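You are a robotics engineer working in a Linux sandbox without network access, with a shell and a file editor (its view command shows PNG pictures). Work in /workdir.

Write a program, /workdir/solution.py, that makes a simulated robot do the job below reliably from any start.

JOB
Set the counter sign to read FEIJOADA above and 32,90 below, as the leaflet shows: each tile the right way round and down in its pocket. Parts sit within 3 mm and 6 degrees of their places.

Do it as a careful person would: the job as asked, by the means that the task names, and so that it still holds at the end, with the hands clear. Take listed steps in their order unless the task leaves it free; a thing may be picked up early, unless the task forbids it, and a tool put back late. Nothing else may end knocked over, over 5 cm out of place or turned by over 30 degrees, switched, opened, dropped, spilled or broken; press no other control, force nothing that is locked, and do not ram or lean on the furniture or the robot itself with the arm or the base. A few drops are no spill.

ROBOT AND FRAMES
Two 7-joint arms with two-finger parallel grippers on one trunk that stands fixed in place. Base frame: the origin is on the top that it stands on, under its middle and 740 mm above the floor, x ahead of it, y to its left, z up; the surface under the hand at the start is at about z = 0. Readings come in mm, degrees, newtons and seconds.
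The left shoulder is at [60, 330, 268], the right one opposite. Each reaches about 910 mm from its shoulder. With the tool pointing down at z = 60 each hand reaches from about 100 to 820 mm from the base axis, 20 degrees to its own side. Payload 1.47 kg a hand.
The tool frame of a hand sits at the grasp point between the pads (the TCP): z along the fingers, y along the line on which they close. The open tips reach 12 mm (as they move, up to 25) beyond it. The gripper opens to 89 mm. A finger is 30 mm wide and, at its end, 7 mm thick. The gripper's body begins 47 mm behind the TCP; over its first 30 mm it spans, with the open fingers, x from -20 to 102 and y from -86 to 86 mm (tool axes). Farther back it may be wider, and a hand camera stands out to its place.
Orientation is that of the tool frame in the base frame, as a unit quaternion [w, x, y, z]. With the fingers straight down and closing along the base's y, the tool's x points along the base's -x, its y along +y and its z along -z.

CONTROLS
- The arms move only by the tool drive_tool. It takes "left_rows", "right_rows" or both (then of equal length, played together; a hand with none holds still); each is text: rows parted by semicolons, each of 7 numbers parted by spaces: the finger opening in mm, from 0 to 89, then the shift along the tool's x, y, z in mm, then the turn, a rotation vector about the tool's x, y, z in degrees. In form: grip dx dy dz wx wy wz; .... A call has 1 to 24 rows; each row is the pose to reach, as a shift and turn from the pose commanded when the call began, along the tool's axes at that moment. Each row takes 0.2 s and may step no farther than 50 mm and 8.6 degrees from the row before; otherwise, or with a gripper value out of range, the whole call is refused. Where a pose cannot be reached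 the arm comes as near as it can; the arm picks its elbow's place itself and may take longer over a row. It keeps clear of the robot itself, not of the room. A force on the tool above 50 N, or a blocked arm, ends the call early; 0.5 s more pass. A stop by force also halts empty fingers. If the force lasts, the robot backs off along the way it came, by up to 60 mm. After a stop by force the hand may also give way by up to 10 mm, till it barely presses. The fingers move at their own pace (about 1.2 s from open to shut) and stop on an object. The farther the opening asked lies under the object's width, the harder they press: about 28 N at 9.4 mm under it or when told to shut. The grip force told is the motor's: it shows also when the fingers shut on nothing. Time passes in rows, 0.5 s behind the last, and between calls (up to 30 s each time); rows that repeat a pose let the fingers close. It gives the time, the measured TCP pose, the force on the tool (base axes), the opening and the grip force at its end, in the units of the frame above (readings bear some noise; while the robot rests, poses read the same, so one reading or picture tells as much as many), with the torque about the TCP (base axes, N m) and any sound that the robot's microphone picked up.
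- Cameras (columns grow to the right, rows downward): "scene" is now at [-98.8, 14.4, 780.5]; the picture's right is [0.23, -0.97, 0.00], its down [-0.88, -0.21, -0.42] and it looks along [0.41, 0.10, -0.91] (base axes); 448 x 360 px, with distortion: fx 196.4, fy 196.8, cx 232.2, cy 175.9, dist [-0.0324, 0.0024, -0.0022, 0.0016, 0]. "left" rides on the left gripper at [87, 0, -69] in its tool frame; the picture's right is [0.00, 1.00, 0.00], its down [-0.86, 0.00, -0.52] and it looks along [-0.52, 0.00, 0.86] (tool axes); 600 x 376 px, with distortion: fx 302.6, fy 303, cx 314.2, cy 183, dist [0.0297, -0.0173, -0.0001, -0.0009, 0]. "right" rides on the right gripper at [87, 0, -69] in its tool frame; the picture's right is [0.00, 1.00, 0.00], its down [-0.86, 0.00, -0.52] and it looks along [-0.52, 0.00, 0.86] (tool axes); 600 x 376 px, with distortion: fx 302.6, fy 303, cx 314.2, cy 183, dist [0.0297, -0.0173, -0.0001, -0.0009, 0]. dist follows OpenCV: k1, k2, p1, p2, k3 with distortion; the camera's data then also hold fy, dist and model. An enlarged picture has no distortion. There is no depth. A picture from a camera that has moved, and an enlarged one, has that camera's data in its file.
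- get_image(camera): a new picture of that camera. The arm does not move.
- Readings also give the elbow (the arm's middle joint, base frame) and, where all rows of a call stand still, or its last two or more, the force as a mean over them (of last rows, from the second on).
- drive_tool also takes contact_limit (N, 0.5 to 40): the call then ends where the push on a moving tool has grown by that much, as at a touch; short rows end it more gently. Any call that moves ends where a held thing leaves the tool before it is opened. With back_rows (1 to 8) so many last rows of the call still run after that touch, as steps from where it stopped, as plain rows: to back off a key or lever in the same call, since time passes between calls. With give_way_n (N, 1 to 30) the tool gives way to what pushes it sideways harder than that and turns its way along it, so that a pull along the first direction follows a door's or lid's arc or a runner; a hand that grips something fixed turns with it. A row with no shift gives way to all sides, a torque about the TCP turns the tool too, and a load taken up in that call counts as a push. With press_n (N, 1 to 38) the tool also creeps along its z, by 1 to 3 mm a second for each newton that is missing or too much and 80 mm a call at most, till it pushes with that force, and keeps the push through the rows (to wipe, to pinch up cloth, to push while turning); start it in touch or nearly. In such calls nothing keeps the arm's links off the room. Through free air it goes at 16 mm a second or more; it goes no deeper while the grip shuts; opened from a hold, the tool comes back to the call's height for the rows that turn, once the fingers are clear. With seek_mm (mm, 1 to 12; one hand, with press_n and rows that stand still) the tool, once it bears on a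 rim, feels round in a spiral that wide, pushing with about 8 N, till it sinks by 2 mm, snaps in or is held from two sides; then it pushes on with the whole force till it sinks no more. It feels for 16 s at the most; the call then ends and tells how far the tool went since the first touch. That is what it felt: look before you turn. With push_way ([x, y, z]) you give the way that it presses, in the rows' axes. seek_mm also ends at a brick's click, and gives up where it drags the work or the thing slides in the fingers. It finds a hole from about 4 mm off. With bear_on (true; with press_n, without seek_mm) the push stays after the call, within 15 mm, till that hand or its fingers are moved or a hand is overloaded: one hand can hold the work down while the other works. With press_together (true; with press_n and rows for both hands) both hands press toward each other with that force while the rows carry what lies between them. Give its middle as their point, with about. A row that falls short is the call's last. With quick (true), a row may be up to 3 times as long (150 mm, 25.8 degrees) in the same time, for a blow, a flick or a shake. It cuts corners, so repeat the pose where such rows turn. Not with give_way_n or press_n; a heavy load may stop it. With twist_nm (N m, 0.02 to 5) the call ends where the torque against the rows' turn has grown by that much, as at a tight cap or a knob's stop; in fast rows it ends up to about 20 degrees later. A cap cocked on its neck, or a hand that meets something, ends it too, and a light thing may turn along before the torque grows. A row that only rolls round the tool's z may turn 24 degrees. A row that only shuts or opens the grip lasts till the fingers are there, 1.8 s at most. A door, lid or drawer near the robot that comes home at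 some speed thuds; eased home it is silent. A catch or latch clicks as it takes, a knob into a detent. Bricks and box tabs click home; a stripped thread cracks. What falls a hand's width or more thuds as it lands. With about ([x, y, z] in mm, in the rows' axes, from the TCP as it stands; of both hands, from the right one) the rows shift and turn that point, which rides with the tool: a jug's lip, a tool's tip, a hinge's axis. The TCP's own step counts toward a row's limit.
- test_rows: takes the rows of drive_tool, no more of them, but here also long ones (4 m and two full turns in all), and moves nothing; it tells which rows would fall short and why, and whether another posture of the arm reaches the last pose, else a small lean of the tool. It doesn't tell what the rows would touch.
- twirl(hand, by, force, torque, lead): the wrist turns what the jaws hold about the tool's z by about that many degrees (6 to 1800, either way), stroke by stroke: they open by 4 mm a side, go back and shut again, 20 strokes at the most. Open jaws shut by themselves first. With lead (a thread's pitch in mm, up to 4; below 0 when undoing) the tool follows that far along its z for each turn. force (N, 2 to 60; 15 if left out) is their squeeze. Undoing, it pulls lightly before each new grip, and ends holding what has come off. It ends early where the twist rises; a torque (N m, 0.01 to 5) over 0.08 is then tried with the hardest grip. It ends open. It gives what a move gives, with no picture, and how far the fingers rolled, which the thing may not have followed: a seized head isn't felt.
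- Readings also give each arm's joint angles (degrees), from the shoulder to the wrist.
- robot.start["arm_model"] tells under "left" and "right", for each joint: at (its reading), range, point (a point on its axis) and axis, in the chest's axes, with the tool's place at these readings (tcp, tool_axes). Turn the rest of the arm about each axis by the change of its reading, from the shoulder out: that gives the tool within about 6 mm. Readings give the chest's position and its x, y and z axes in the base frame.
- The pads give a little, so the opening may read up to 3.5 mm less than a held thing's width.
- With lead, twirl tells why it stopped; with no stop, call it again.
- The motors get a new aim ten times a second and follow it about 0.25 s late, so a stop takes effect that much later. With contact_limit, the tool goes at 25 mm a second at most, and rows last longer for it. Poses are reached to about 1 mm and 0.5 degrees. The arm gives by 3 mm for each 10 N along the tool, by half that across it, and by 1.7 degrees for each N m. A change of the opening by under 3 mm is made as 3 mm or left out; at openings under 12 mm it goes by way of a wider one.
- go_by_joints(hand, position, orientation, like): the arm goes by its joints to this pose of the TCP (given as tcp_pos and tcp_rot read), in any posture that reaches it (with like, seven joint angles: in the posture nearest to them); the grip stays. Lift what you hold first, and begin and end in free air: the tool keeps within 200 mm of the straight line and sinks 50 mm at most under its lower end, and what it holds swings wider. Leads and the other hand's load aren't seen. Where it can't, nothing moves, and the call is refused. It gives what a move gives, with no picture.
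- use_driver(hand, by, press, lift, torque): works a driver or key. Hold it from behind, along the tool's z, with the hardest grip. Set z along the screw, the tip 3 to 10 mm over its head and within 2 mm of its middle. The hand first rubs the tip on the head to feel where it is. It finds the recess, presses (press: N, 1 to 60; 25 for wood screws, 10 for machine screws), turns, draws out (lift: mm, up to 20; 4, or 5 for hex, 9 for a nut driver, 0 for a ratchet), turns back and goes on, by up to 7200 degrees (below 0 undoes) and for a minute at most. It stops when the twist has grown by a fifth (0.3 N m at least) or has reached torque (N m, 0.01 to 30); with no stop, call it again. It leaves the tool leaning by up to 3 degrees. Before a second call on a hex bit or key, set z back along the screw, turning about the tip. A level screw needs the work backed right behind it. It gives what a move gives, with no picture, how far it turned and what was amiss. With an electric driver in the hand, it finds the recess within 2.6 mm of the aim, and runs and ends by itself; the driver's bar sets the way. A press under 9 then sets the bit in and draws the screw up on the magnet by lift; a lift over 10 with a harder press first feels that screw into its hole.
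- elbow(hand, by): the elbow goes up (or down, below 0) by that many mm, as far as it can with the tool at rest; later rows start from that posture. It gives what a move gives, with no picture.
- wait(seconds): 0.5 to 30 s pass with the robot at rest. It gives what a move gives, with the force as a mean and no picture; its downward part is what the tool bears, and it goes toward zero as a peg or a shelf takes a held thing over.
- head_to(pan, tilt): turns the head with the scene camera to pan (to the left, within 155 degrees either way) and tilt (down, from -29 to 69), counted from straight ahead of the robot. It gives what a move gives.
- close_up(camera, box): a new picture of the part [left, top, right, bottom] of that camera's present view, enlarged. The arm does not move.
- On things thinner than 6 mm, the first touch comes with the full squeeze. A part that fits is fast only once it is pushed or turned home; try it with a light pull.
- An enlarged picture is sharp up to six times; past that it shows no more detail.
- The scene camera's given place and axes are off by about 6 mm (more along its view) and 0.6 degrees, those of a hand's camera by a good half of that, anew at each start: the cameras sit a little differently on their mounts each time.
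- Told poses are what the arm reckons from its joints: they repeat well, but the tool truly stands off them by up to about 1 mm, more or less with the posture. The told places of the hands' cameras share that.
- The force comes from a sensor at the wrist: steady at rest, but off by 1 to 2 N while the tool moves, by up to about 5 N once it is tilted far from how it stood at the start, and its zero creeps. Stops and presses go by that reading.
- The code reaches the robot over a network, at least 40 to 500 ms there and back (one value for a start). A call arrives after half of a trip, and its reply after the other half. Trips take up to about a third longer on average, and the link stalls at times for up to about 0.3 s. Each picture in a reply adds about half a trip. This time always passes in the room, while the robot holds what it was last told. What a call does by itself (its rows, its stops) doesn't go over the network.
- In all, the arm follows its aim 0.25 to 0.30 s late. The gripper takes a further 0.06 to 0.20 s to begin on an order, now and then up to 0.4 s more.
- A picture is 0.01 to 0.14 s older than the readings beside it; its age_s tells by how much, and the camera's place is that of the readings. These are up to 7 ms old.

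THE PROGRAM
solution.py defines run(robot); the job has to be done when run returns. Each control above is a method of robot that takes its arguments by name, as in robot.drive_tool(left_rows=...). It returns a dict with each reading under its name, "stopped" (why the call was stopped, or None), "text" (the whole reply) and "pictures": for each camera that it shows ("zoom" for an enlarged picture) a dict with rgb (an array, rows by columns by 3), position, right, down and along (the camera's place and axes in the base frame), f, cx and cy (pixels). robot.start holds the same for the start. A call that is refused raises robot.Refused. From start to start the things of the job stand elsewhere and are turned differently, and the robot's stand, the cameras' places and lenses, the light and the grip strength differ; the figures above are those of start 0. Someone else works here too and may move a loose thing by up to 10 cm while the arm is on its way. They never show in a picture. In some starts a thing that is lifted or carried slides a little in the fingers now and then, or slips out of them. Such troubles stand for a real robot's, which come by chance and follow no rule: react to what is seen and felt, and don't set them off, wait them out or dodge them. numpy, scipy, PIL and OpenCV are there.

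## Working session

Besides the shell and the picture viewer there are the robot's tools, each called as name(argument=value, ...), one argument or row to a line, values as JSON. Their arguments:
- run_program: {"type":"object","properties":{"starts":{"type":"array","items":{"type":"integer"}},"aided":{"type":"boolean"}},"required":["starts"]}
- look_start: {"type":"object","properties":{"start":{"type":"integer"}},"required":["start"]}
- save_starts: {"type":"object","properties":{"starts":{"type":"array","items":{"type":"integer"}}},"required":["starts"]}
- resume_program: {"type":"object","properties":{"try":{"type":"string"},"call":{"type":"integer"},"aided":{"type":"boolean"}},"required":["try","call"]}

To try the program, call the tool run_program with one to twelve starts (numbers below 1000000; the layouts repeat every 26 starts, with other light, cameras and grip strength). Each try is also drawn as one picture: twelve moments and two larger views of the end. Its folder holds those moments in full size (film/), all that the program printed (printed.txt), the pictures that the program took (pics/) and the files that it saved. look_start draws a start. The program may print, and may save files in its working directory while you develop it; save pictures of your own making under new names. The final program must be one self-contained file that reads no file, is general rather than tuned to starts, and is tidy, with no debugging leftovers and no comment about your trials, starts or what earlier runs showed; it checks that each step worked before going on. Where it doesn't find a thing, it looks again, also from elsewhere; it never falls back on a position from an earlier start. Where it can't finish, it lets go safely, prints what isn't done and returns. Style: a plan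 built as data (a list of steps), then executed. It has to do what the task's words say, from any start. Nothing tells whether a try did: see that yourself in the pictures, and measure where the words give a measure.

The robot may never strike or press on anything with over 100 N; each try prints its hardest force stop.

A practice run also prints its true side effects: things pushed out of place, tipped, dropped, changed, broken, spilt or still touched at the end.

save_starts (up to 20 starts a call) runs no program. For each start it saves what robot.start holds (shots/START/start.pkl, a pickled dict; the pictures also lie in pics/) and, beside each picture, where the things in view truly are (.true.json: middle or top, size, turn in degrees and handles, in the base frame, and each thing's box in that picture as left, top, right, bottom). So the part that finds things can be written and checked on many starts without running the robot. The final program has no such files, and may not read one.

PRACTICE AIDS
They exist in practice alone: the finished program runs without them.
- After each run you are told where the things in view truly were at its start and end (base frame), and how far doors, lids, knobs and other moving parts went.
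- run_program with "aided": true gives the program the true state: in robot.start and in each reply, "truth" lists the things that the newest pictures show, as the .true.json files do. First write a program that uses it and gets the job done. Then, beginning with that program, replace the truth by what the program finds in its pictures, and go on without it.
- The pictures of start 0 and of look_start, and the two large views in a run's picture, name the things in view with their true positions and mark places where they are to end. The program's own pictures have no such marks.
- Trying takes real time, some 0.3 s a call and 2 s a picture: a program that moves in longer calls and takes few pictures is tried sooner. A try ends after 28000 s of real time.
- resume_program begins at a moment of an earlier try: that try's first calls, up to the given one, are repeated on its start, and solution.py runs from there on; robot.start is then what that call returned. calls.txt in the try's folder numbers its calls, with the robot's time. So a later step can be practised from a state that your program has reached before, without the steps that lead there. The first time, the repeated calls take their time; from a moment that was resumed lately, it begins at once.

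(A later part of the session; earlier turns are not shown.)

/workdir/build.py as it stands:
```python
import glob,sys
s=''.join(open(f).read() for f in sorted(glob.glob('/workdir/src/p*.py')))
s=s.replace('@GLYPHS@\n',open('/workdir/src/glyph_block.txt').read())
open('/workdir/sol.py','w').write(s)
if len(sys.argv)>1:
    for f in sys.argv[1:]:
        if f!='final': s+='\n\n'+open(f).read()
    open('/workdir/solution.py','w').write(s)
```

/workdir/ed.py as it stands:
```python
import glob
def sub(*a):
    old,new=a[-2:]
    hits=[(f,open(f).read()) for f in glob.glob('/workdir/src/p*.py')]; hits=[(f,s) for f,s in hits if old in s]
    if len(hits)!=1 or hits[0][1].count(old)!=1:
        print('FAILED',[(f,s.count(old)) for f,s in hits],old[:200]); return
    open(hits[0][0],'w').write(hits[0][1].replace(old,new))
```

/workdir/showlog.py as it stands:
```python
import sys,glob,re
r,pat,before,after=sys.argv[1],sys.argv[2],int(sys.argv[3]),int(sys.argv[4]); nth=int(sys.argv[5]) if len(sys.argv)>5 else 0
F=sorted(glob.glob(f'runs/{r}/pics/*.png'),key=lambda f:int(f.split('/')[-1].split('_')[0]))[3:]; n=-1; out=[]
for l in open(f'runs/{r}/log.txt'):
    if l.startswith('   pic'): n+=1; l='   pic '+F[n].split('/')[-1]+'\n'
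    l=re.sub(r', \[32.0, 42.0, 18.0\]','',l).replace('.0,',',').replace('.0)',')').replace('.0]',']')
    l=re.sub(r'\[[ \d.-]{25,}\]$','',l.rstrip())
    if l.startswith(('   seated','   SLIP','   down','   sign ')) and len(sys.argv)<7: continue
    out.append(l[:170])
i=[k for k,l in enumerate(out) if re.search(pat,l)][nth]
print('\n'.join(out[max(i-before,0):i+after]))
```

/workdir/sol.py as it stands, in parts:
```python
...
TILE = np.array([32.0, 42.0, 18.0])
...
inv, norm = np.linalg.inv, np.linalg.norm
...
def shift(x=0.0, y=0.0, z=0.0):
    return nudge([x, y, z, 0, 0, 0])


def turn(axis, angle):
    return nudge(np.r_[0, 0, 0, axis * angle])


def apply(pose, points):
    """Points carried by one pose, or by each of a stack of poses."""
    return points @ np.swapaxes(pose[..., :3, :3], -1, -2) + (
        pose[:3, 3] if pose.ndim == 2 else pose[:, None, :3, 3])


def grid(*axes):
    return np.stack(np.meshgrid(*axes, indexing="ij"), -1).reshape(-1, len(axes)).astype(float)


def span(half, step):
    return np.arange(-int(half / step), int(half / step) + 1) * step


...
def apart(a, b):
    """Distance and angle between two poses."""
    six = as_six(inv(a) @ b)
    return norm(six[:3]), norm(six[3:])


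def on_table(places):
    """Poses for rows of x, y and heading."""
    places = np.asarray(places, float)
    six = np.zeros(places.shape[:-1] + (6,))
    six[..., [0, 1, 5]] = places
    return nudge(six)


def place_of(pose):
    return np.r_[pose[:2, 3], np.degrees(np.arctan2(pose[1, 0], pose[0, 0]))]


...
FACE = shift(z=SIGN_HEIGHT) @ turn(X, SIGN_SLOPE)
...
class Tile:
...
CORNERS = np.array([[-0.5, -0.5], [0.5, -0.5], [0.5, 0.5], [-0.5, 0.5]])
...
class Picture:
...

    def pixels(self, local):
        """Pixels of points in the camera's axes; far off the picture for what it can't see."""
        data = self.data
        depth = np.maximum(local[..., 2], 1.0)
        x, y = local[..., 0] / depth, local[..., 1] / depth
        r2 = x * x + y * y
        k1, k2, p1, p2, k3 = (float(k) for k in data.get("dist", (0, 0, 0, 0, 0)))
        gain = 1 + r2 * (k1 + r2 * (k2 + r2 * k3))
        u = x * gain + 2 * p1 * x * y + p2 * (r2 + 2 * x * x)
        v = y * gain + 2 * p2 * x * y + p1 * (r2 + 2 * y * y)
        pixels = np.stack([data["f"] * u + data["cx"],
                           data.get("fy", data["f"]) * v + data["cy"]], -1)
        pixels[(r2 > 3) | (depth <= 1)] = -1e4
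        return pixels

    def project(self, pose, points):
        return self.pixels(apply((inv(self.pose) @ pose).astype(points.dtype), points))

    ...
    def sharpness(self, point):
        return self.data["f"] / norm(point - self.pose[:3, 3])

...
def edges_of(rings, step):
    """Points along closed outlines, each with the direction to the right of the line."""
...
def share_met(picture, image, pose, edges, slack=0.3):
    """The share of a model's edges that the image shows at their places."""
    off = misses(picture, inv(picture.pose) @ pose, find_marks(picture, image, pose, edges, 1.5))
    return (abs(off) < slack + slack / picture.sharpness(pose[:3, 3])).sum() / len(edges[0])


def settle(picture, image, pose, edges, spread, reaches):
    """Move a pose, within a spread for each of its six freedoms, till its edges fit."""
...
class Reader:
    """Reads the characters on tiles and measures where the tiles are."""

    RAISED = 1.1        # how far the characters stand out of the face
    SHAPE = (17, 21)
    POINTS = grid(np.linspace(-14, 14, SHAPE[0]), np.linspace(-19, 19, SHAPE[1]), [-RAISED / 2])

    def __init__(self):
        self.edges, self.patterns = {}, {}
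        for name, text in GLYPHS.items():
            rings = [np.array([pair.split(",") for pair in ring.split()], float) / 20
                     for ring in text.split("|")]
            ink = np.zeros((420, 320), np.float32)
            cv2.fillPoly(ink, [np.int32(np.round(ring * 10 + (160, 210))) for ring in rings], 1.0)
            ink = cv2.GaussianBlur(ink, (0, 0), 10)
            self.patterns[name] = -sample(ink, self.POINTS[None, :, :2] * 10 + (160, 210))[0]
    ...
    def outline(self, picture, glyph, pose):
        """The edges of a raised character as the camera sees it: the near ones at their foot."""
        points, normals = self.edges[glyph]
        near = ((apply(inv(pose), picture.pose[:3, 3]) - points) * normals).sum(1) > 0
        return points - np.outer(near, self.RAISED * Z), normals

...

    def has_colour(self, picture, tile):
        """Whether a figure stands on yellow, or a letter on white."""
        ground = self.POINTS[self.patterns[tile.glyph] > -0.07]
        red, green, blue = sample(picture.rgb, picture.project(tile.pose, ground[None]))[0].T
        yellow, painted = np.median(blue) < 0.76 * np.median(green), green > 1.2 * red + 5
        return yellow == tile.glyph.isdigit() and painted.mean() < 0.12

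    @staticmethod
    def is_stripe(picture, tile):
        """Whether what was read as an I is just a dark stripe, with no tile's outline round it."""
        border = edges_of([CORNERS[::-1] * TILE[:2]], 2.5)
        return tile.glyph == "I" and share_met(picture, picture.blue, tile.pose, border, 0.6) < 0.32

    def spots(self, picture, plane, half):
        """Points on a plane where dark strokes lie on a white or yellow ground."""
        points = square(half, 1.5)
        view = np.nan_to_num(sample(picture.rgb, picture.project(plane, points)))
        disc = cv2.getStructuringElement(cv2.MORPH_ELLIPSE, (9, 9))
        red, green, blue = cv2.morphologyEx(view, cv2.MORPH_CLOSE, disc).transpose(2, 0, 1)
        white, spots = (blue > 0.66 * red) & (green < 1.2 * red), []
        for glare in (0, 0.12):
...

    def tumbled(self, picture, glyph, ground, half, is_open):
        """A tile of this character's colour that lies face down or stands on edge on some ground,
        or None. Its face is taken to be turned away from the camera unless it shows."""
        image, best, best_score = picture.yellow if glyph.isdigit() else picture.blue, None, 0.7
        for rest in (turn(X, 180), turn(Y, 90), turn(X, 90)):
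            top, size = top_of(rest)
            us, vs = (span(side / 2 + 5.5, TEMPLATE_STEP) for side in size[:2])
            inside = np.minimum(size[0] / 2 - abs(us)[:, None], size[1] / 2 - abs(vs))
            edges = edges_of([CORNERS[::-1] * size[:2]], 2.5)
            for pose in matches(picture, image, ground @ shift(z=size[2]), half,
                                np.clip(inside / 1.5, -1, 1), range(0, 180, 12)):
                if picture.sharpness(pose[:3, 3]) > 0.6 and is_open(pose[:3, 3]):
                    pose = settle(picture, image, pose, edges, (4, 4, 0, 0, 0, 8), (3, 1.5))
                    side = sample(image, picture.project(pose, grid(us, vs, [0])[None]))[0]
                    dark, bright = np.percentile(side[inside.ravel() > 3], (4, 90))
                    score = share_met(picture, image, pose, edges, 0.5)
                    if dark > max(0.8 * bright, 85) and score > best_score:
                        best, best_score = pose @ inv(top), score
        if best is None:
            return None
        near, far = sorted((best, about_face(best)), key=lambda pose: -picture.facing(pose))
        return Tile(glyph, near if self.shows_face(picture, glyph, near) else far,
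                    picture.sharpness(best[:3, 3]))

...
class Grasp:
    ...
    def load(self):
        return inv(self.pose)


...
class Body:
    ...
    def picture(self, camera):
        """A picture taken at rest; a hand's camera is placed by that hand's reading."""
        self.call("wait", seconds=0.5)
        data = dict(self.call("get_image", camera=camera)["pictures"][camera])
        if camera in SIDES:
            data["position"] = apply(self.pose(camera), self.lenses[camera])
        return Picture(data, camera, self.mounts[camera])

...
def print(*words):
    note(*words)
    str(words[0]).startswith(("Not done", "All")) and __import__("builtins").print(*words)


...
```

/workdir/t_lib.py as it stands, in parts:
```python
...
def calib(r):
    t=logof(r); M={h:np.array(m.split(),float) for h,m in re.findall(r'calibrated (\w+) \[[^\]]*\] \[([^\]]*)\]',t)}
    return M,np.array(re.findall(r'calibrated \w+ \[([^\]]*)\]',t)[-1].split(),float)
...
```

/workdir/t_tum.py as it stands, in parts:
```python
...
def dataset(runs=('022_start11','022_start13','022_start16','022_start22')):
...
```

```bash
cd /workdir; python3 showlog.py 024_start13 "F: LOST" 66 1 | head -50; echo; python3 showlog.py 024_start13 "I is out of" 30 1
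```

```text
   move: go_by_joints was refused: it found no way there; n [ 65. -35.   0. 135.   0.  80.  41.] 
   move: go_by_joints was refused: it found no way there; n [ 65. -35.   0. 135.   0.  80. 165.] 
the left arm found no clear way
   pic 068_right.png
   search F [  60. -157.   18.] 837 True
   pic 074_right.png
   search F [240. 413.  18.] 776 True
   saw [('A', 193, 329, 18, 1), ('P', 249, 460, 18, 1), ('5', 335, 380, 18, 1)]
   pic 079_right.png
   search F [510. 353.  18.] 666 True
   saw [('I', 555, 312, 18, 1)]
   pic 085_right.png
   search F [ 420. -337.   18.] 567 True
   saw [('A', 277, -349, 18, 1), ('D', 350, -446, 18, 1), ('2', 400, -287, 18, 1), ('F', 491, -314, 18, 1)]
  take F right [ 491. -314.   18.] cost 0 42.0 0 
   pic 093_right.png
   in False 
set the F: the fingers did not get hold of the tile
   pic 105_right.png
   search F [ 480. -340.   18.] 1068 True
   saw [('F', 404, -364, 18, 1)]
   TRUE F [([405, -364, 9], 161, 0)]
  take F right [ 404. -364.   18.] cost 0 42.0 0 
   pic 111_right.png
   in False [0.1 0.1 0.2 0.  0.1 0.1]
  insert 12 
   DROP F [292. 192. 203.] speed 37 tilt 15
set the F: the F slipped out of the fingers
   pic 125_right.png
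   search F [300. 140.  80.] 1068 True
   TRUE F [([96, 204, 16], -25, 154)]
   pic 131_right.png
   search F [390. 260.  18.] 930 True
   saw [('0', 396, 444, 18, 1)]
   TRUE F [([96, 204, 16], -25, 154)]
   pic 137_right.png
   search F [150.  20.  18.] 855 True
   TRUE F [([96, 204, 16], -25, 154)]
   pic 140_right.png
   search F [420.  20.  18.] 771 True
   TRUE F [([96, 204, 16], -25, 154)]
   pic 144_right.png
   search F [210. 470.  18.] 743 True
   TRUE F [([96, 204, 16], -25, 154)]
   pic 147_right.png
   search F [450. 350.  18.] 630 True
   TRUE F [([96, 204, 16], -25, 154)]
   search F [ 90. 260.  18.] 588 False
   pic 152_right.png
   search F [210. -10.  80.] 585 True

   DROP E [300. 163. 153.] speed 53 tilt 15
set the E: the E slipped out of the fingers
   pic 221_left.png
   search E [300. 140.  80.] 1068 True
   saw [('0', 396, 443, 18, 1), ('E', 241, 137, 39, 1)]
   TRUE E [([245, 138, 41], -61, 15)]
  take E left [241. 137.  39.] cost 251 32.0 33 
   pic 226_left.png
   saw [('E', 242, 138, 47, 1)]
   in False 
  insert 55 
   pic 235_left.png
   held E [ 0.27 -0.14  1.65  0.83 -0.1  -0.26] [0.94 0.94] 0.0
   pic 247_left.png
  take I left [555. 311.  18.] cost 0 42.0 0 
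   pic 253_left.png
   in False 
  insert 13 
   DROP I [420. 247. 172.] speed 66 tilt 4
set the I: the I slipped out of the fingers
   pic 266_left.png
   search I [390. 260.  18.] 1066 True
   TRUE I [([554, 219, 18], -84, 97)]
   pic 269_left.png
   search I [420. 170.  18.] 952 True
   saw [('I', 553, 221, 32, 0)]
   TRUE I [([554, 219, 18], -84, 97)]
   pic 276_left.png
   saw [('I', 552, 219, 32, 0)]
   TRUE I [([554, 219, 18], -84, 97)]
set the I: the I is out of reach
```

View /workdir/view/a.png

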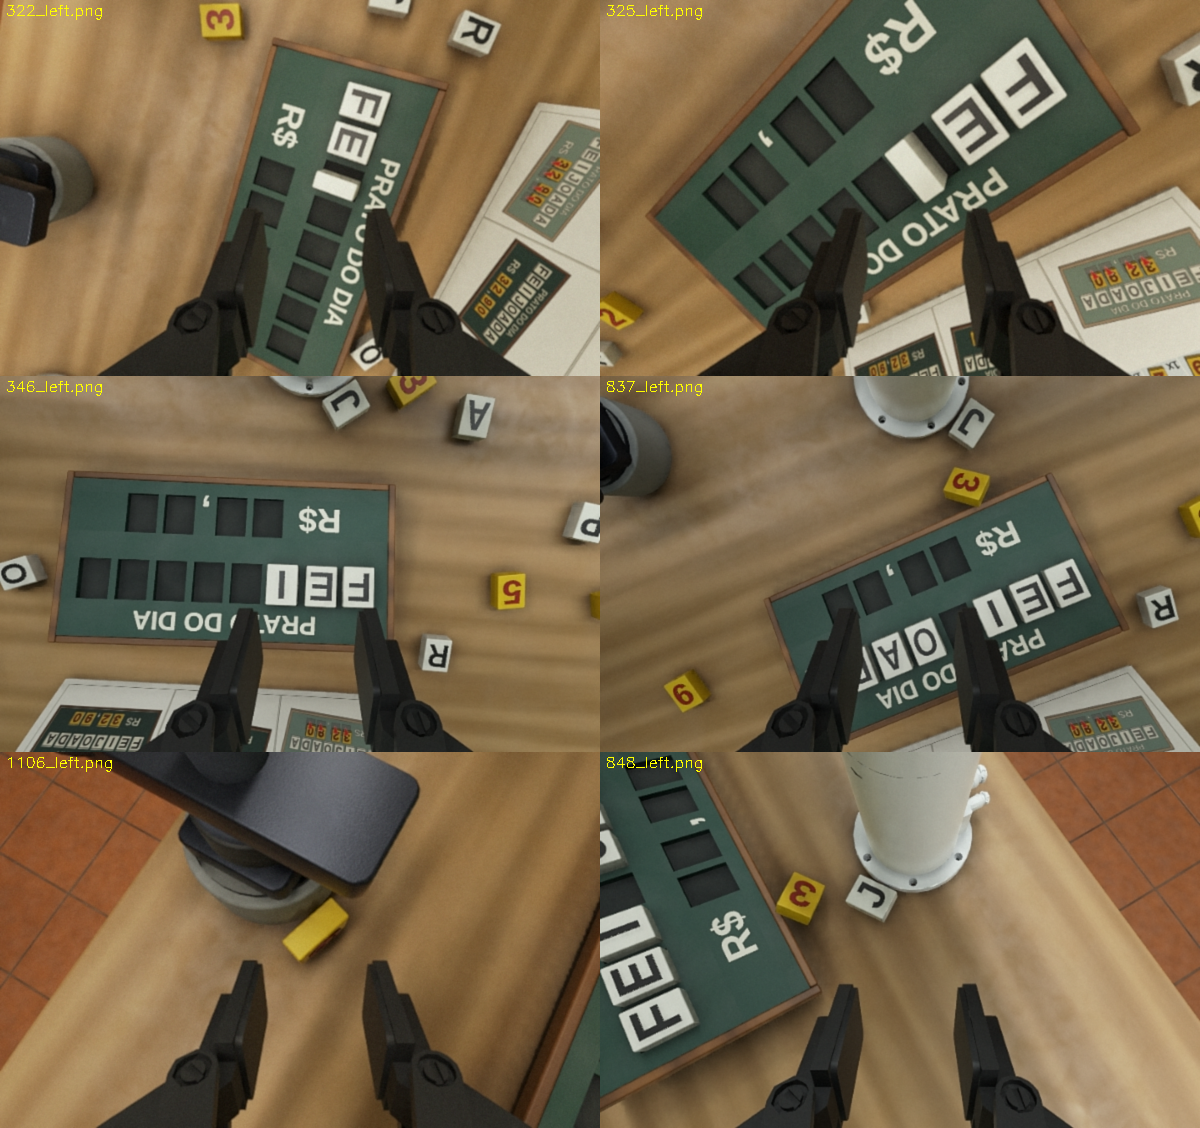

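```bash
cd /workdir; cat t_lib.py; echo ------; cat t_tum3.py; echo -----; cat t_roll.py; ls runs/024_start16 runs/024_start16/pics | head -20; python3 -c "
import json;d=json.load(open('runs/024_start22/pics/837_left.json'));print(d)"
```

```text
from t_held import *
import re,os
def logof(r):
    f=f'runs/{r}/log.txt'
    return open(f if os.path.exists(f) else f'runs/{r}/printed.txt').read()
def calib(r):
    t=logof(r); M={h:np.array(m.split(),float) for h,m in re.findall(r'calibrated (\w+) \[[^\]]*\] \[([^\]]*)\]',t)}
    return M,np.array(re.findall(r'calibrated \w+ \[([^\]]*)\]',t)[-1].split(),float)
def pic(r,n):
    return load(glob.glob(f'runs/{r}/pics/{n:03d}_*t.png')[0],calib(r)[0])
------
from t_tum import *
import pickle,time
cv2.setNumThreads(1)
L=pickle.load(open('layouts.pkl','rb')); ALL={}
class J(Job):
    def __init__(s): s.reader=Reader()
job=J(); D=dataset(sys.argv[1:])
for r,f,g,T in D:
    for c,yaw,tilt,s in T:
        if tilt>60: ALL.setdefault(r,[]).append(c[:2]+[2*c[2]])
t0=time.time(); ok=0; seen={}
for r,f,g,T in D:
    M,sign=calib(r); p=load(f,M); sc=job.scene=Scene(); sc.face=on_table(sign)@FACE; sc.leaflet=on_table(L[int(r[-2:])]['leaflet']); sc.wall=sign[0]+460
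    tum=[np.array(c) for c,yaw,tilt,s in T if tilt>60]
    k=(r,g,str([(c/8).round() for c in tum])); seen[k]=seen.get(k,0)+1
    if not tum or seen[k]>7: continue
    B=[t for t in job.tiles_in(p,g) if not is_face_up(t.pose)]
    for b in B:
        d=norm(np.array(ALL[r])-b.place,axis=1).min()
        if d>6: print(f[14:16],f[22:-4],g,b.place.round(),'FALSE',tum)
        else: ok+=1
    for c in tum:
        px=p.project(np.eye(4),c[None])[0]
        if not B and (px>30).all() and px[0]<570 and px[1]<346 and p.sharpness(c)>.7 and p.pose[2,2]<-.75: print('miss',f,c,px.round(),round(p.sharpness(c),1))
print(ok,time.time()-t0)
-----
from t_plan import *
from builtins import print
def lean(r): return round(np.degrees(np.arccos(-r.poses[-1][2,2])))
def play(s,glyph,pose,pocket):
    sc=scene_of(s); P=Planner(arms,sc); busy='left'; txt=f'{s} {glyph} {Tile(glyph,pose).place.round()}:'; t0=time.time()
    for k in range(pocket): sc.tiles.remove(sc.tiles_with(TEXT[k])[0]); sc.seated.add(k)
    t=sc.tiles_with(glyph)[0]; t.pose=pose; cramped=0
    for it in range(6):
        r=d=None
        for limit,sc.slack in EFFORTS[cramped:]:
            r=P.to_tile(t,pocket,busy,limit)
            if r: break
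            cramped=1; d=P.to_drag(t)
            if d: break
        sl=f'~{sc.slack}' if sc.slack else ''; sc.slack=0
        if d: txt+=f' DRAG{sl}{d[1][:2].round()}'; t.pose=shift(*d[1])@t.pose; busy=d[0].hand; continue
        if not r: txt+=' NONE'; break
        busy=r.hand; sc.tiles.remove(t); txt+=f' {busy[0].upper()}{sl} c{r.grasp.cost:.0f} l{lean(r)} s{r.strain:.0f}'
        p=P.to_pocket(busy,r.grasp,pocket)
        if p: txt+=' SET'; break
        p=P.to_stop(busy,r.grasp,t.place,pocket)
        w=P.way(busy,r.posture,p.posture,hand_balls(r.grasp.width,r.grasp.load),PARKED)
        t=Tile(glyph,p.target); sc.tiles.append(t); txt+=f' >{t.place.round()} up{t.pose[2,2]:.0f} l{lean(p)} s{p.strain:.0f} w{w and len(w)};'
    print(txt,f'{time.time()-t0:.0f}s',flush=True)
def lying(x,y,yaw,rest):
    top,size=top_of(rest); return on_table([x,y,yaw])@shift(z=size[2])@inv(top)
DOWN,SIDE,END=turn(X,180),turn(Y,90),turn(X,90)
if __name__=='__main__':
  for s,g,x,y,w,rest in [(11,'E',146,195,-178,DOWN),(11,'J',378,426,-70,SIDE),(11,'D',379,-170,-118,SIDE),(11,'3',155,290,115,DOWN),(11,'2',176,149,100,SIDE),(13,'A',98,49,42,DOWN),(13,'0',140,-45,-67,DOWN),(16,'J',123,11,-91,DOWN),(16,'A',84,-79,-128,DOWN),(16,'0',75,-140,-12,DOWN),(22,'F',435,255,29,SIDE),(22,'I',357,537,175,DOWN),(22,'J',189,401,117,DOWN),(22,'O',174,119,-172,SIDE),(22,'O',174,119,8,END),(22,'D',231,-129,-167,DOWN),(13,'I',430,156,82,np.eye(4))]:
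    play(s,g,lying(x,y,w,rest),TEXT.index(g))
runs/024_start16:
calls.txt
film
film.png
log.txt
pics
printed.txt
solution.py

runs/024_start16/pics:
000_left.json
000_left.png
000_right.json
000_right.png
000_scene.json
000_scene.png
012_scene.json
012_scene.png
018_right.json
018_right.png
{'position': [193.2, 272.1, 366.6], 'right': [0.4018, 0.9157, 0.0021], 'down': [0.9018, -0.3962, 0.1727], 'along': [0.159, -0.0675, -0.985], 'f': 302.6, 'cx': 314.2, 'cy': 183.0, 'fy': 303.0, 'dist': [0.0297, -0.0173, -0.0001, -0.0009, 0], 'model': 'radial', 'age_s': 0.102}
```

```bash
cd /workdir; cat t_tum.py | head -40; echo; head -20 t_held.py; head -30 t_plan.py
```

```text
from t_lib import *
from builtins import print
import ast
def dataset(runs=('022_start11','022_start13','022_start16','022_start22')):
    out=[]
    for r in runs:
        F=sorted(glob.glob(f'runs/{r}/pics/*.png'),key=lambda f:int(f.split('/')[-1].split('_')[0]))[3:]; n=-1
        for l in open(f'runs/{r}/log.txt'):
            if l.startswith('   pic'): n+=1
            m=re.match(r'   TRUE (\w) (.*)',l)
            if m: out.append((r,F[n],m[1],ast.literal_eval(m[2])))
    return out
if __name__=='__main__':
    crops=[]; seen={}
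    for r,f,g,T in dataset():
        p=load(f,calib(r)[0])
        for c,yaw,tilt,size in T:
            if tilt>=25:
                px=p.project(np.eye(4),np.array([c]))[0]
                if (px>20).all() and px[0]<580 and px[1]<356:
                    k=(r,tuple(c)); seen[k]=seen.get(k,0)+1
                    if seen[k]<=3:
                        im=cv2.getRectSubPix(p.rgb.astype(np.uint8),(100,100),tuple(map(float,px))); im=cv2.resize(im,(200,200),interpolation=cv2.INTER_CUBIC)[...,::-1].copy()
                        cv2.putText(im,f"{r[-2:]} {f.split('/')[-1][:-4]} {g} {tilt}",(2,12),0,.42,(0,255,0),1); crops.append(im)
    while len(crops)%7: crops.append(crops[0]*0)
    cv2.imwrite('view/tum.png',np.vstack([np.hstack(crops[i:i+7]) for i in range(0,len(crops),7)])); print(len(crops))

from sol import *
import json,glob,sys
from PIL import Image
np.set_printoptions(precision=2,suppress=True,linewidth=160)
M={'left':np.array([0.67,3.84,1.4,-0.26,-0.24,-0.04]),'right':np.array([3.83,3.83,.75,.09,.31,.02])}
def load(f,M=M):
    d=json.load(open(f[:-3]+'json')); d['rgb']=np.array(Image.open(f).convert('RGB')); h=f.split('_')[-1][:-4]
    return Picture(d,h,M.get(h,np.zeros(6)))
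def files(r): return sorted(glob.glob(f'runs/{r}/pics/*t.png'),key=lambda f:int(f.split('/')[-1].split('_')[0]))[2:]
if __name__=='__main__':
    rd=Reader(); G=[g for g in list_grasps() if g.seats and g.cost==0]; res={}
    F=files('011_start16')
    for f in F[6::2]:
        p=load(f); tool=p.told@inv(CAMERA)
        for names in ('FEIJOAD','3290'):
            sc=rd.scores(p,names,np.array([tool@g.load for g in G])); i,j=np.unravel_index(sc.argmax(),sc.shape)
            if sc.max()>.5:
                g=names[j]; pose=tool@G[i].load; q=rd.fit(p,g,pose,(3,1,3,.3,10,.3)); s=as_six(inv(pose)@q)*[1-2*i,1,1,1,1-2*i,1]
                if rd.score(p,g,q)>0: res.setdefault(g,[]).append(np.r_[s[[0,2,4]],rd.score(p,g,q)])
    for g,r in res.items(): r=np.array(r); print(' ',g,len(r),'x z pitch score',np.median(r,0),r.std(0),r[:,3].min().round(2))
from sol import *
import pickle,time,sys
L=pickle.load(open('layouts.pkl','rb')); st=pickle.load(open('shots/0/start.pkl','rb'))
arms={h:Arm(st,h) for h in SIDES}
LIM=330
def scene_of(s):
    l=L[s]; sc=Scene(); sc.face=on_table(l['sign'])@FACE; sc.leaflet=on_table(l['leaflet'])
    sc.tiles=[Tile(g,shift(z=18)@on_table([x,y,w])) for g,x,y,w in l['tiles']]
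    sc.unseen=np.zeros((0,3)); sc.wall=l['sign'][0]+460
    return sc
def desc(g):
    lean=np.degrees(np.arcsin(g.pose[2,0])); return f'l{lean:.0f}c{g.cost:.0f}'.replace('l-0','l0').replace('l0c0','')+('s' if g.width<40 else '')
if __name__=='__main__':
  for s in map(int,sys.argv[1:]):
    sc=scene_of(s); P=Planner(arms,sc); out=[]; busy='left'; t0=time.time(); q={h:PARKED for h in SIDES}; legs=[]
    def go(h,post,balls):
        for o in SIDES:
            if o!=h and q[o] is not PARKED:
                w=P.way(o,q[o],PARKED,hand_balls(56),q[h]); q[o]=PARKED
                if w is None: out.append('NOPARK')
        w=P.way(h,q[h],post,balls,PARKED); q[h]=post
        if w is None: out.append('NOWAY')
        else: legs.append(len(w))
    for h in SIDES:
        for hd in (90,180,270):
            v=P.view(h,sc.face[:3,3],hd,(290,380))
            if v is None: out.append('NOVIEW')
            else: go(h,v,hand_balls(89))
    for k,g in enumerate(TEXT):
        t=[t for t in sc.tiles if t.glyph==g][0]; txt=g+':'
```

```bash
cd /workdir; for f in runs/01[3-9]_*/log.txt runs/02[01]_*/log.txt; do grep -v "^   pic" $f | grep -B3 -A6 "SLIP" | grep -E "take|insert|lay|SLIP|saw" | cut -c1-120 | sed "s|^|$(echo $f | cut -c6-16) |" ; done 2>/dev/null | head -80
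```

```text
020_start13   take O left [ 367. -205.   18.] cost 0 42.0 0 [60. 35. -0. 88.  0. 57. -3.]
020_start13   insert 13 [ 55. -15.   1. 149. -19.  39. -19.]
020_start13    SLIP [[0.48, -0.88, 0.0, 366.3], [-0.88, -0.48, -0.0, -205.1], [0.0, 0.0, -1.0, 106.7]] 281.6
020_start13    saw [('O', 367.0, -207.0, 18.0)]
020_start13   take O left [ 367. -207.   18.] cost 0 42.0 0 [60. 36. -0. 88.  0. 57. -2.]
020_start13   insert 13 [ 55. -15.   1. 149. -19.  39. -19.]
020_start38   insert 13 [ 46. -30.   2. 161. -16.  39. -31.]
020_start38    SLIP [[-0.01, -0.97, 0.26, 316.6], [-1.0, -0.01, -0.06, 113.1], [0.06, -0.26, -0.96, 95.2]] 280.0
020_start38   take 3 right [ 80. 137.  18.] cost 0 42.0 39 [ 53.  11.  35. 127.  -9.  44. -87.]
020_start38   insert 15 [ 75.   2.  -2. 133. -21.  42.  -2.]
020_start38    SLIP [[-0.65, 0.75, 0.1, 166.8], [0.76, 0.65, 0.09, 114.1], [0.01, 0.14, -0.99, 114.6]] 636.8
020_start38    saw [('3', 158.0, 119.0, 18.0)]
020_start38   take 3 right [158. 119.  18.] cost 0 42.0 0 [ 78.   8.   0. 129.  -0.  43. -62.]
020_start38   insert 15 [ 75.   2.  -2. 133. -21.  42.  -2.]
021_start14   insert 92 [   9.  -31.  -59.  157.   17.   64. -147.]
021_start14    SLIP [[-0.72, -0.08, -0.69, 366.0], [0.02, 0.99, -0.14, 222.6], [0.7, -0.12, -0.71, 140.4]] 172.7
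021_start14    saw [('I', 399.0, 601.0, 18.0), ('E', 221.0, 132.0, 38.0)]
021_start14   take E left [221. 132.  38.] cost 97 42.0 15 [ 75. -12.   2. 149. -24.  70.  -9.]
021_start14    saw [('E', 224.0, 136.0, 46.0)]
021_start15   insert 13 [ 55. -15.   1. 149. -19.  39. -20.]
021_start15    SLIP [[-0.01, -0.97, 0.26, 308.7], [-1.0, 0.01, -0.0, 22.0], [0.0, -0.26, -0.97, 153.7]] 321.6
021_start15    saw [('O', 234.0, 29.0, 44.0)]
021_start15   take O left [234.  29.  44.] cost 0 42.0 14 [ 65. -23.   2. 159. -17.  37. -12.]
021_start21   insert 88 [  45.  -68.  -35.  172.  -33.   74. -139.]
021_start21    SLIP [[-0.2, 0.97, -0.1, 228.5], [0.98, 0.2, 0.04, 456.0], [0.06, -0.09, -0.99, 147.8]] 499.6
021_start21    saw [('3', 227.0, 467.0, 18.0), ('P', 248.0, 663.0, 18.0)]
021_start21   take 3 right [227. 467.  18.] cost 75 32.0 16 [ 69.  63.   8.  50.  19.  47. -55.]
021_start23   insert 13 [ 62.  -4.  -1. 137. -20.  41. -14.]
021_start23    SLIP [[-0.39, -0.9, 0.2, 402.1], [-0.92, 0.38, -0.1, -119.5], [0.01, -0.22, -0.97, 221.0]] 574.8
021_start23    saw [('A', 414.0, -144.0, 18.0)]
021_start23   take A left [ 414. -144.   18.] cost 0 42.0 0 [ 53.  30.  -0.  96.   0.  54. -60.]
```

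```bash
cd /workdir; cat > t_lean0.py <<'E'
from t_tum import *
D=dataset([d[5:] for d in sorted(glob.glob('runs/02[234]_*'))])
seen={}; crops=[]
for r,f,g,T in D:
    for c,yaw,tilt,s in T:
        k=(r,g,tuple(np.round(np.array(c)/10)))
        if (20<tilt<83 or 107<tilt<163 or (95<tilt<163 and c[2]<40)):
            p=load(f,calib(r)[0]); px=p.project(np.eye(4),np.array([c]))[0]
            if (px>20).all() and px[0]<580 and px[1]<356:
                seen.setdefault(k,[]).append(f)
                if len(seen[k])==1: print(r,g,c,yaw,tilt,f[-13:])
                if len(seen[k])<=4:
                    im=cv2.getRectSubPix(p.rgb.astype(np.uint8),(100,100),tuple(map(float,px))); im=cv2.resize(im,(160,160),interpolation=cv2.INTER_CUBIC)[...,::-1].copy()
                    cv2.putText(im,f"{r[1:3]}/{r[-2:]} {f.split('/')[-1][:-8]} {g} {tilt}",(2,12),0,.42,(0,255,0),1); crops.append(im)
while len(crops)%8: crops.append(crops[0]*0)
cv2.imwrite('view/a.png',np.vstack([np.hstack(crops[i:i+8]) for i in range(0,len(crops),8)])); print(len(crops))
import subprocess; print(subprocess.getoutput("grep -c DROP runs/02[234]_*/log.txt"))
E
export OMP_NUM_THREADS=1 OPENBLAS_NUM_THREADS=1; python3 t_lean0.py
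```

```text
022_start13 3 [57.0, 50.0, 18.0] -87.0 31 888_right.png
023_start11 3 [194.0, 215.0, 20.0] 101.0 42 104_right.png
023_start11 0 [297.0, 110.0, 65.0] 130.0 32 1469_left.png
023_start16 0 [241.0, -39.0, 46.0] -30.0 24 1342_left.png
023_start22 O [250.0, 206.0, 41.0] 5.0 21 472_right.png
024_start11 F [510.0, 148.0, 22.0] -96.0 56 093_right.png
024_start11 2 [197.0, 78.0, 22.0] -53.0 37 /994_left.png
024_start13 F [96.0, 204.0, 16.0] -25.0 154 125_right.png
024_start13 I [554.0, 219.0, 18.0] -84.0 97 /266_left.png
024_start22 3 [193.0, 339.0, 21.0] -51.0 33 /837_left.png
32
runs/022_start11/log.txt:20
runs/022_start13/log.txt:20
runs/022_start16/log.txt:24
runs/022_start22/log.txt:17
runs/023_start11/log.txt:20
runs/023_start13/log.txt:21
runs/023_start16/log.txt:21
runs/023_start22/log.txt:20
runs/024_start11/log.txt:23
runs/024_start13/log.txt:21
runs/024_start16/log.txt:23
runs/024_start22/log.txt:22
```

View /workdir/view/a.png

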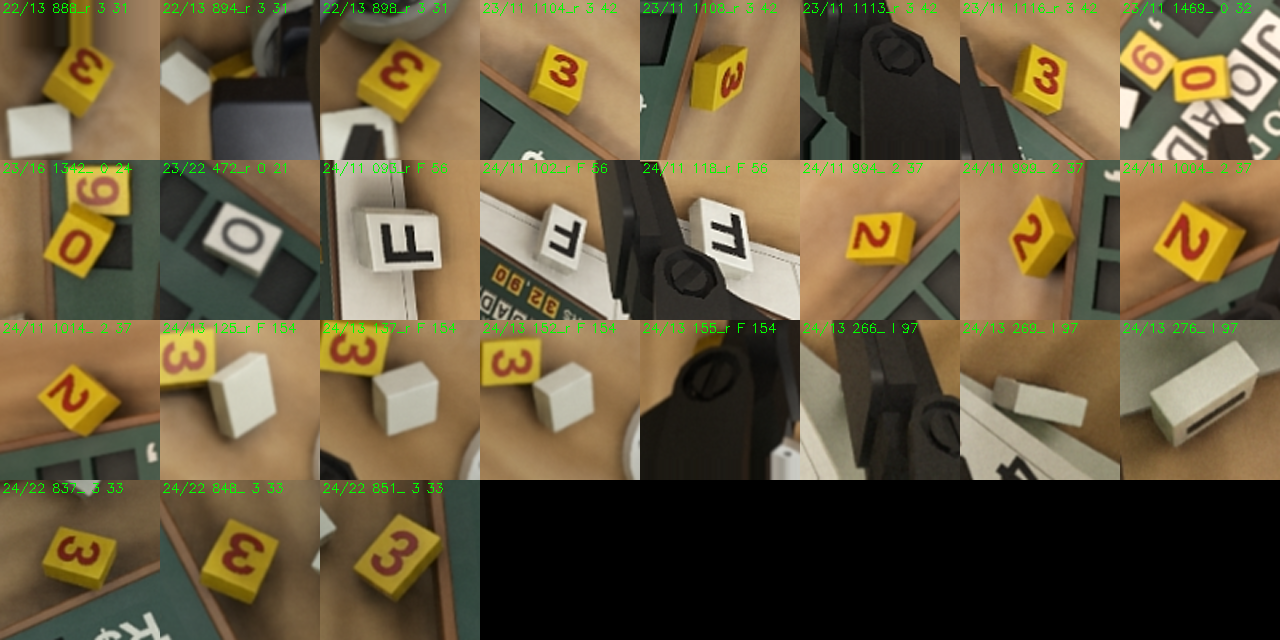

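```bash
cd /workdir; cat > /tmp/e.py <<'E'
from ed import sub
sub('''    @staticmethod
    def is_stripe(picture, tile):
        """Whether what was read as an I is just a dark stripe, with no tile's outline round it."""
        border = edges_of([CORNERS[::-1] * TILE[:2]], 2.5)
        return tile.glyph == "I" and share_met(picture, picture.blue, tile.pose, border, 0.6) < 0.32
''','''    def is_stripe(self, picture, tile):
        """Whether what was read as an I is just a dark stripe, with no tile's outline round it."""
        return tile.glyph == "I" and share_met(picture, picture.blue, tile.pose, self.BORDER,
                                               0.6) < 0.32
''')
sub('''np.linspace(-19, 19, SHAPE[1]), [-RAISED / 2])
''','''np.linspace(-19, 19, SHAPE[1]), [-RAISED / 2])
    BORDER = edges_of([CORNERS[::-1] * TILE[:2]], 2.5)
''')
sub('''    def tumbled(self, picture, glyph, ground, half, is_open):''','''    def silhouette(self, picture, pose):
        """The edges of a whole tile as the camera sees it."""
        points, normals = self.BORDER
        near = ((apply(inv(pose), picture.pose[:3, 3]) - points) * normals).sum(1) < 0
        return points - np.outer(np.where(near, TILE[2], self.RAISED), Z), normals

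    def propped(self, picture, glyph, spot):
        """The tile with this character that leans on something near a spot, or None. A character
        looks the same at two tilts; the tile's silhouette tells them apart."""
        image, guesses, best, best_score = picture.against_table(glyph), [], None, 0.45
        for tilt, heading in grid((25, 50), range(0, 360, 45)):
            poses = (shift(*spot) @ turn(Z, heading) @ turn(X, tilt)
                     @ on_table(grid(span(5, 2.5), span(5, 2.5), range(0, 360, 15))))
            scores = self.scores(picture, glyph, poses)
            guesses.append((scores.max(), poses[scores.argmax()]))
        for score, pose in sorted(guesses, key=lambda guess: -guess[0])[:6]:
            if score > 0.6 and picture.sharpness(spot) > 0.6:
                for reaches in ((4, 2.5), (2.5, 1.5, 1.0)):
                    edges = np.hstack([self.outline(picture, glyph, pose),
                                       self.silhouette(picture, pose)])
                    pose = settle(picture, image, pose, edges, (9, 9, 12, 20, 20, 20), reaches)
                tile = Tile(glyph, pose, picture.sharpness(pose[:3, 3]))
                score = share_met(picture, image, pose, self.silhouette(picture, pose), 0.5)
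                if (score > best_score and self.score(picture, glyph, pose) > 0.8
                        and self.has_colour(picture, tile)):
                    best, best_score = tile, score
        return best

    def tumbled(self, picture, glyph, ground, half, is_open):''')
sub('''picture.yellow if glyph.isdigit() else picture.blue, None, 0.7''','''picture.against_table(glyph), None, 0.7''')
sub('''    def pixels(self, local):''','''    def against_table(self, glyph):
        """The image in which this character's tile stands out best from the table."""
        return self.yellow if glyph.isdigit() else self.blue

    def pixels(self, local):''')
E
PYTHONPATH=. python3 /tmp/e.py; python3 build.py
cat > t_lean1.py <<'E'
from t_tum import *
import time
cv2.setNumThreads(1)
D=dataset([d[5:] for d in sorted(glob.glob('runs/02[234]_*'))]); rd=Reader()
for r,f,g,T in D:
    for c,yaw,tilt,s in T:
        if 20<tilt<70:
            p=load(f,calib(r)[0]); px=p.project(np.eye(4),np.array([c]))[0]
            if (px>20).all() and px[0]<580 and px[1]<356:
                sign=calib(r)[1]; plane=shift(*p.pose[:2,3],18) if c[2]<30 else on_table(sign)@FACE@shift(z=15)
                sp=rd.spots(p,plane,420); sp=[s for s in sp if norm(p.project(np.eye(4),s[None])[0]-px)<22*p.sharpness(s)]
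                t0=time.time(); out=[rd.propped(p,g,s) for s in sp]
                print(r,f[-14:-4],g,c,yaw,tilt,'sh',round(p.sharpness(c),1),[t and ((apply(t.pose,-9*Z)-c).round(),round(np.degrees(np.arccos(t.pose[2,2]))),round(place_of(t.pose)[2])) for t in out],round(time.time()-t0,1))
E
export OMP_NUM_THREADS=1 OPENBLAS_NUM_THREADS=1; python3 t_lean1.py
```

```text
022_start13 /888_right 3 [57.0, 50.0, 18.0] -87.0 31 sh 0.8 [None] 0.3
022_start13 /894_right 3 [57.0, 50.0, 18.0] -87.0 31 sh 0.8 [] 0.0
022_start13 /898_right 3 [57.0, 50.0, 18.0] -87.0 31 sh 1.0 [(array([-1., -2., -7.]), 31, -86)] 0.4
023_start11 1104_right 3 [194.0, 215.0, 20.0] 101.0 42 sh 0.8 [(array([-2.,  0., -9.]), 43, 101)] 0.3
023_start11 1108_right 3 [194.0, 215.0, 20.0] 101.0 42 sh 0.8 [None] 0.2
023_start11 1113_right 3 [194.0, 215.0, 20.0] 101.0 42 sh 0.8 [] 0.0
023_start11 1116_right 3 [194.0, 215.0, 20.0] 101.0 42 sh 0.8 [(array([-0.,  4., -9.]), 43, 101)] 0.4
023_start11 1133_right 3 [194.0, 215.0, 20.0] 101.0 42 sh 0.6 [None] 0.2
023_start11 /1469_left 0 [297.0, 110.0, 65.0] 130.0 32 sh 0.8 [(array([ 2.,  1., -4.]), 31, -49)] 0.4
023_start16 /1342_left 0 [241.0, -39.0, 46.0] -30.0 24 sh 0.9 [(array([-1., -0., -1.]), 26, 149)] 0.4
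023_start22 /472_right O [250.0, 206.0, 41.0] 5.0 21 sh 0.9 [None, (array([-1.,  1.,  1.]), 22, 4)] 0.6
024_start11 /093_right F [510.0, 148.0, 22.0] -96.0 56 sh 0.8 [(array([ 11.,   5., -22.]), 53, -90)] 0.4
024_start11 /102_right F [510.0, 148.0, 22.0] -96.0 56 sh 0.7 [(array([ 22.,  16., -48.]), 39, -85)] 0.4
024_start11 /118_right F [510.0, 148.0, 22.0] -96.0 56 sh 0.8 [(array([ 2.,  3., -7.]), 56, -96)] 0.4
024_start11 s/994_left 2 [197.0, 78.0, 22.0] -53.0 37 sh 0.9 [(array([ -1.,  -2., -10.]), 37, -53)] 0.4
024_start11 s/999_left 2 [197.0, 78.0, 22.0] -53.0 37 sh 0.8 [(array([ -4.,   2., -10.]), 37, -53)] 0.2
024_start11 /1004_left 2 [197.0, 78.0, 22.0] -53.0 37 sh 0.9 [(array([ 1., -4., -5.]), 38, -53)] 0.4
024_start11 /1014_left 2 [197.0, 78.0, 22.0] -53.0 37 sh 0.7 [(array([ 0., -6., -8.]), 38, -53)] 0.3
024_start22 s/837_left 3 [193.0, 339.0, 21.0] -51.0 33 sh 0.9 [(array([-1.,  2., -8.]), 34, -52)] 0.4
024_start22 s/848_left 3 [193.0, 339.0, 21.0] -51.0 33 sh 0.9 [(array([ 1., -1., -4.]), 33, -51)] 0.4
024_start22 s/851_left 3 [193.0, 339.0, 21.0] -51.0 33 sh 0.9 [(array([ 2.,  5., -7.]), 37, -53)] 0.4
```

```bash
cd /workdir; cat > /tmp/e.py <<'E'
from ed import sub
sub('''        """The edges of a whole tile as the camera sees it."""''','''        """The rounded edges of a whole tile as the camera sees it."""''')
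sub('''        return points - np.outer(np.where(near, TILE[2], self.RAISED), Z), normals''','''        return points + 0.6 * normals - np.outer(np.where(near, TILE[2], self.RAISED), Z), normals''')
sub("for tilt, heading in grid((25, 50), range(0, 360, 45)):","for tilt, heading in grid((25, 45, 60), range(0, 360, 45)):")
E
PYTHONPATH=. python3 /tmp/e.py; python3 build.py;export OMP_NUM_THREADS=1 OPENBLAS_NUM_THREADS=1; python3 t_lean1.py | sed 's/array//g'
```

```text
022_start13 /888_right 3 [57.0, 50.0, 18.0] -87.0 31 sh 0.8 [None] 0.4
022_start13 /894_right 3 [57.0, 50.0, 18.0] -87.0 31 sh 0.8 [] 0.0
022_start13 /898_right 3 [57.0, 50.0, 18.0] -87.0 31 sh 1.0 [(([-1., -1., -1.]), 32, -87)] 0.5
023_start11 1104_right 3 [194.0, 215.0, 20.0] 101.0 42 sh 0.8 [(([-0., -1.,  0.]), 43, 101)] 0.5
023_start11 1108_right 3 [194.0, 215.0, 20.0] 101.0 42 sh 0.8 [None] 0.3
023_start11 1113_right 3 [194.0, 215.0, 20.0] 101.0 42 sh 0.8 [] 0.0
023_start11 1116_right 3 [194.0, 215.0, 20.0] 101.0 42 sh 0.8 [(([-1., -0., -1.]), 43, 101)] 0.5
023_start11 1133_right 3 [194.0, 215.0, 20.0] 101.0 42 sh 0.6 [None] 0.3
023_start11 /1469_left 0 [297.0, 110.0, 65.0] 130.0 32 sh 0.8 [(([ 0.,  1., -0.]), 31, 131)] 0.5
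023_start16 /1342_left 0 [241.0, -39.0, 46.0] -30.0 24 sh 0.9 [(([-1.,  2., 10.]), 28, 149)] 0.5
023_start22 /472_right O [250.0, 206.0, 41.0] 5.0 21 sh 0.9 [None, (([-3.,  3., -8.]), 20, 7)] 0.8
024_start11 /093_right F [510.0, 148.0, 22.0] -96.0 56 sh 0.8 [(([ 24.,  10., -52.]), 38, -99)] 0.6
024_start11 /102_right F [510.0, 148.0, 22.0] -96.0 56 sh 0.7 [(([ 23.,  16., -49.]), 39, -89)] 0.6
024_start11 /118_right F [510.0, 148.0, 22.0] -96.0 56 sh 0.8 [(([-1.,  0., -2.]), 56, -96)] 0.5
024_start11 s/994_left 2 [197.0, 78.0, 22.0] -53.0 37 sh 0.9 [(([-0.,  0., -1.]), 38, -53)] 0.5
024_start11 s/999_left 2 [197.0, 78.0, 22.0] -53.0 37 sh 0.8 [(([-1.,  1., -4.]), 37, -53)] 0.4
024_start11 /1004_left 2 [197.0, 78.0, 22.0] -53.0 37 sh 0.9 [(([-1.,  2.,  3.]), 39, -53)] 0.5
024_start11 /1014_left 2 [197.0, 78.0, 22.0] -53.0 37 sh 0.7 [(([-0., -0.,  1.]), 39, -52)] 0.5
024_start22 s/837_left 3 [193.0, 339.0, 21.0] -51.0 33 sh 0.9 [(([-1.,  0.,  1.]), 35, -52)] 0.5
024_start22 s/848_left 3 [193.0, 339.0, 21.0] -51.0 33 sh 0.9 [(([-1.,  2.,  3.]), 33, -51)] 0.5
024_start22 s/851_left 3 [193.0, 339.0, 21.0] -51.0 33 sh 0.9 [(([-1.,  2., -0.]), 38, -53)] 0.5
```

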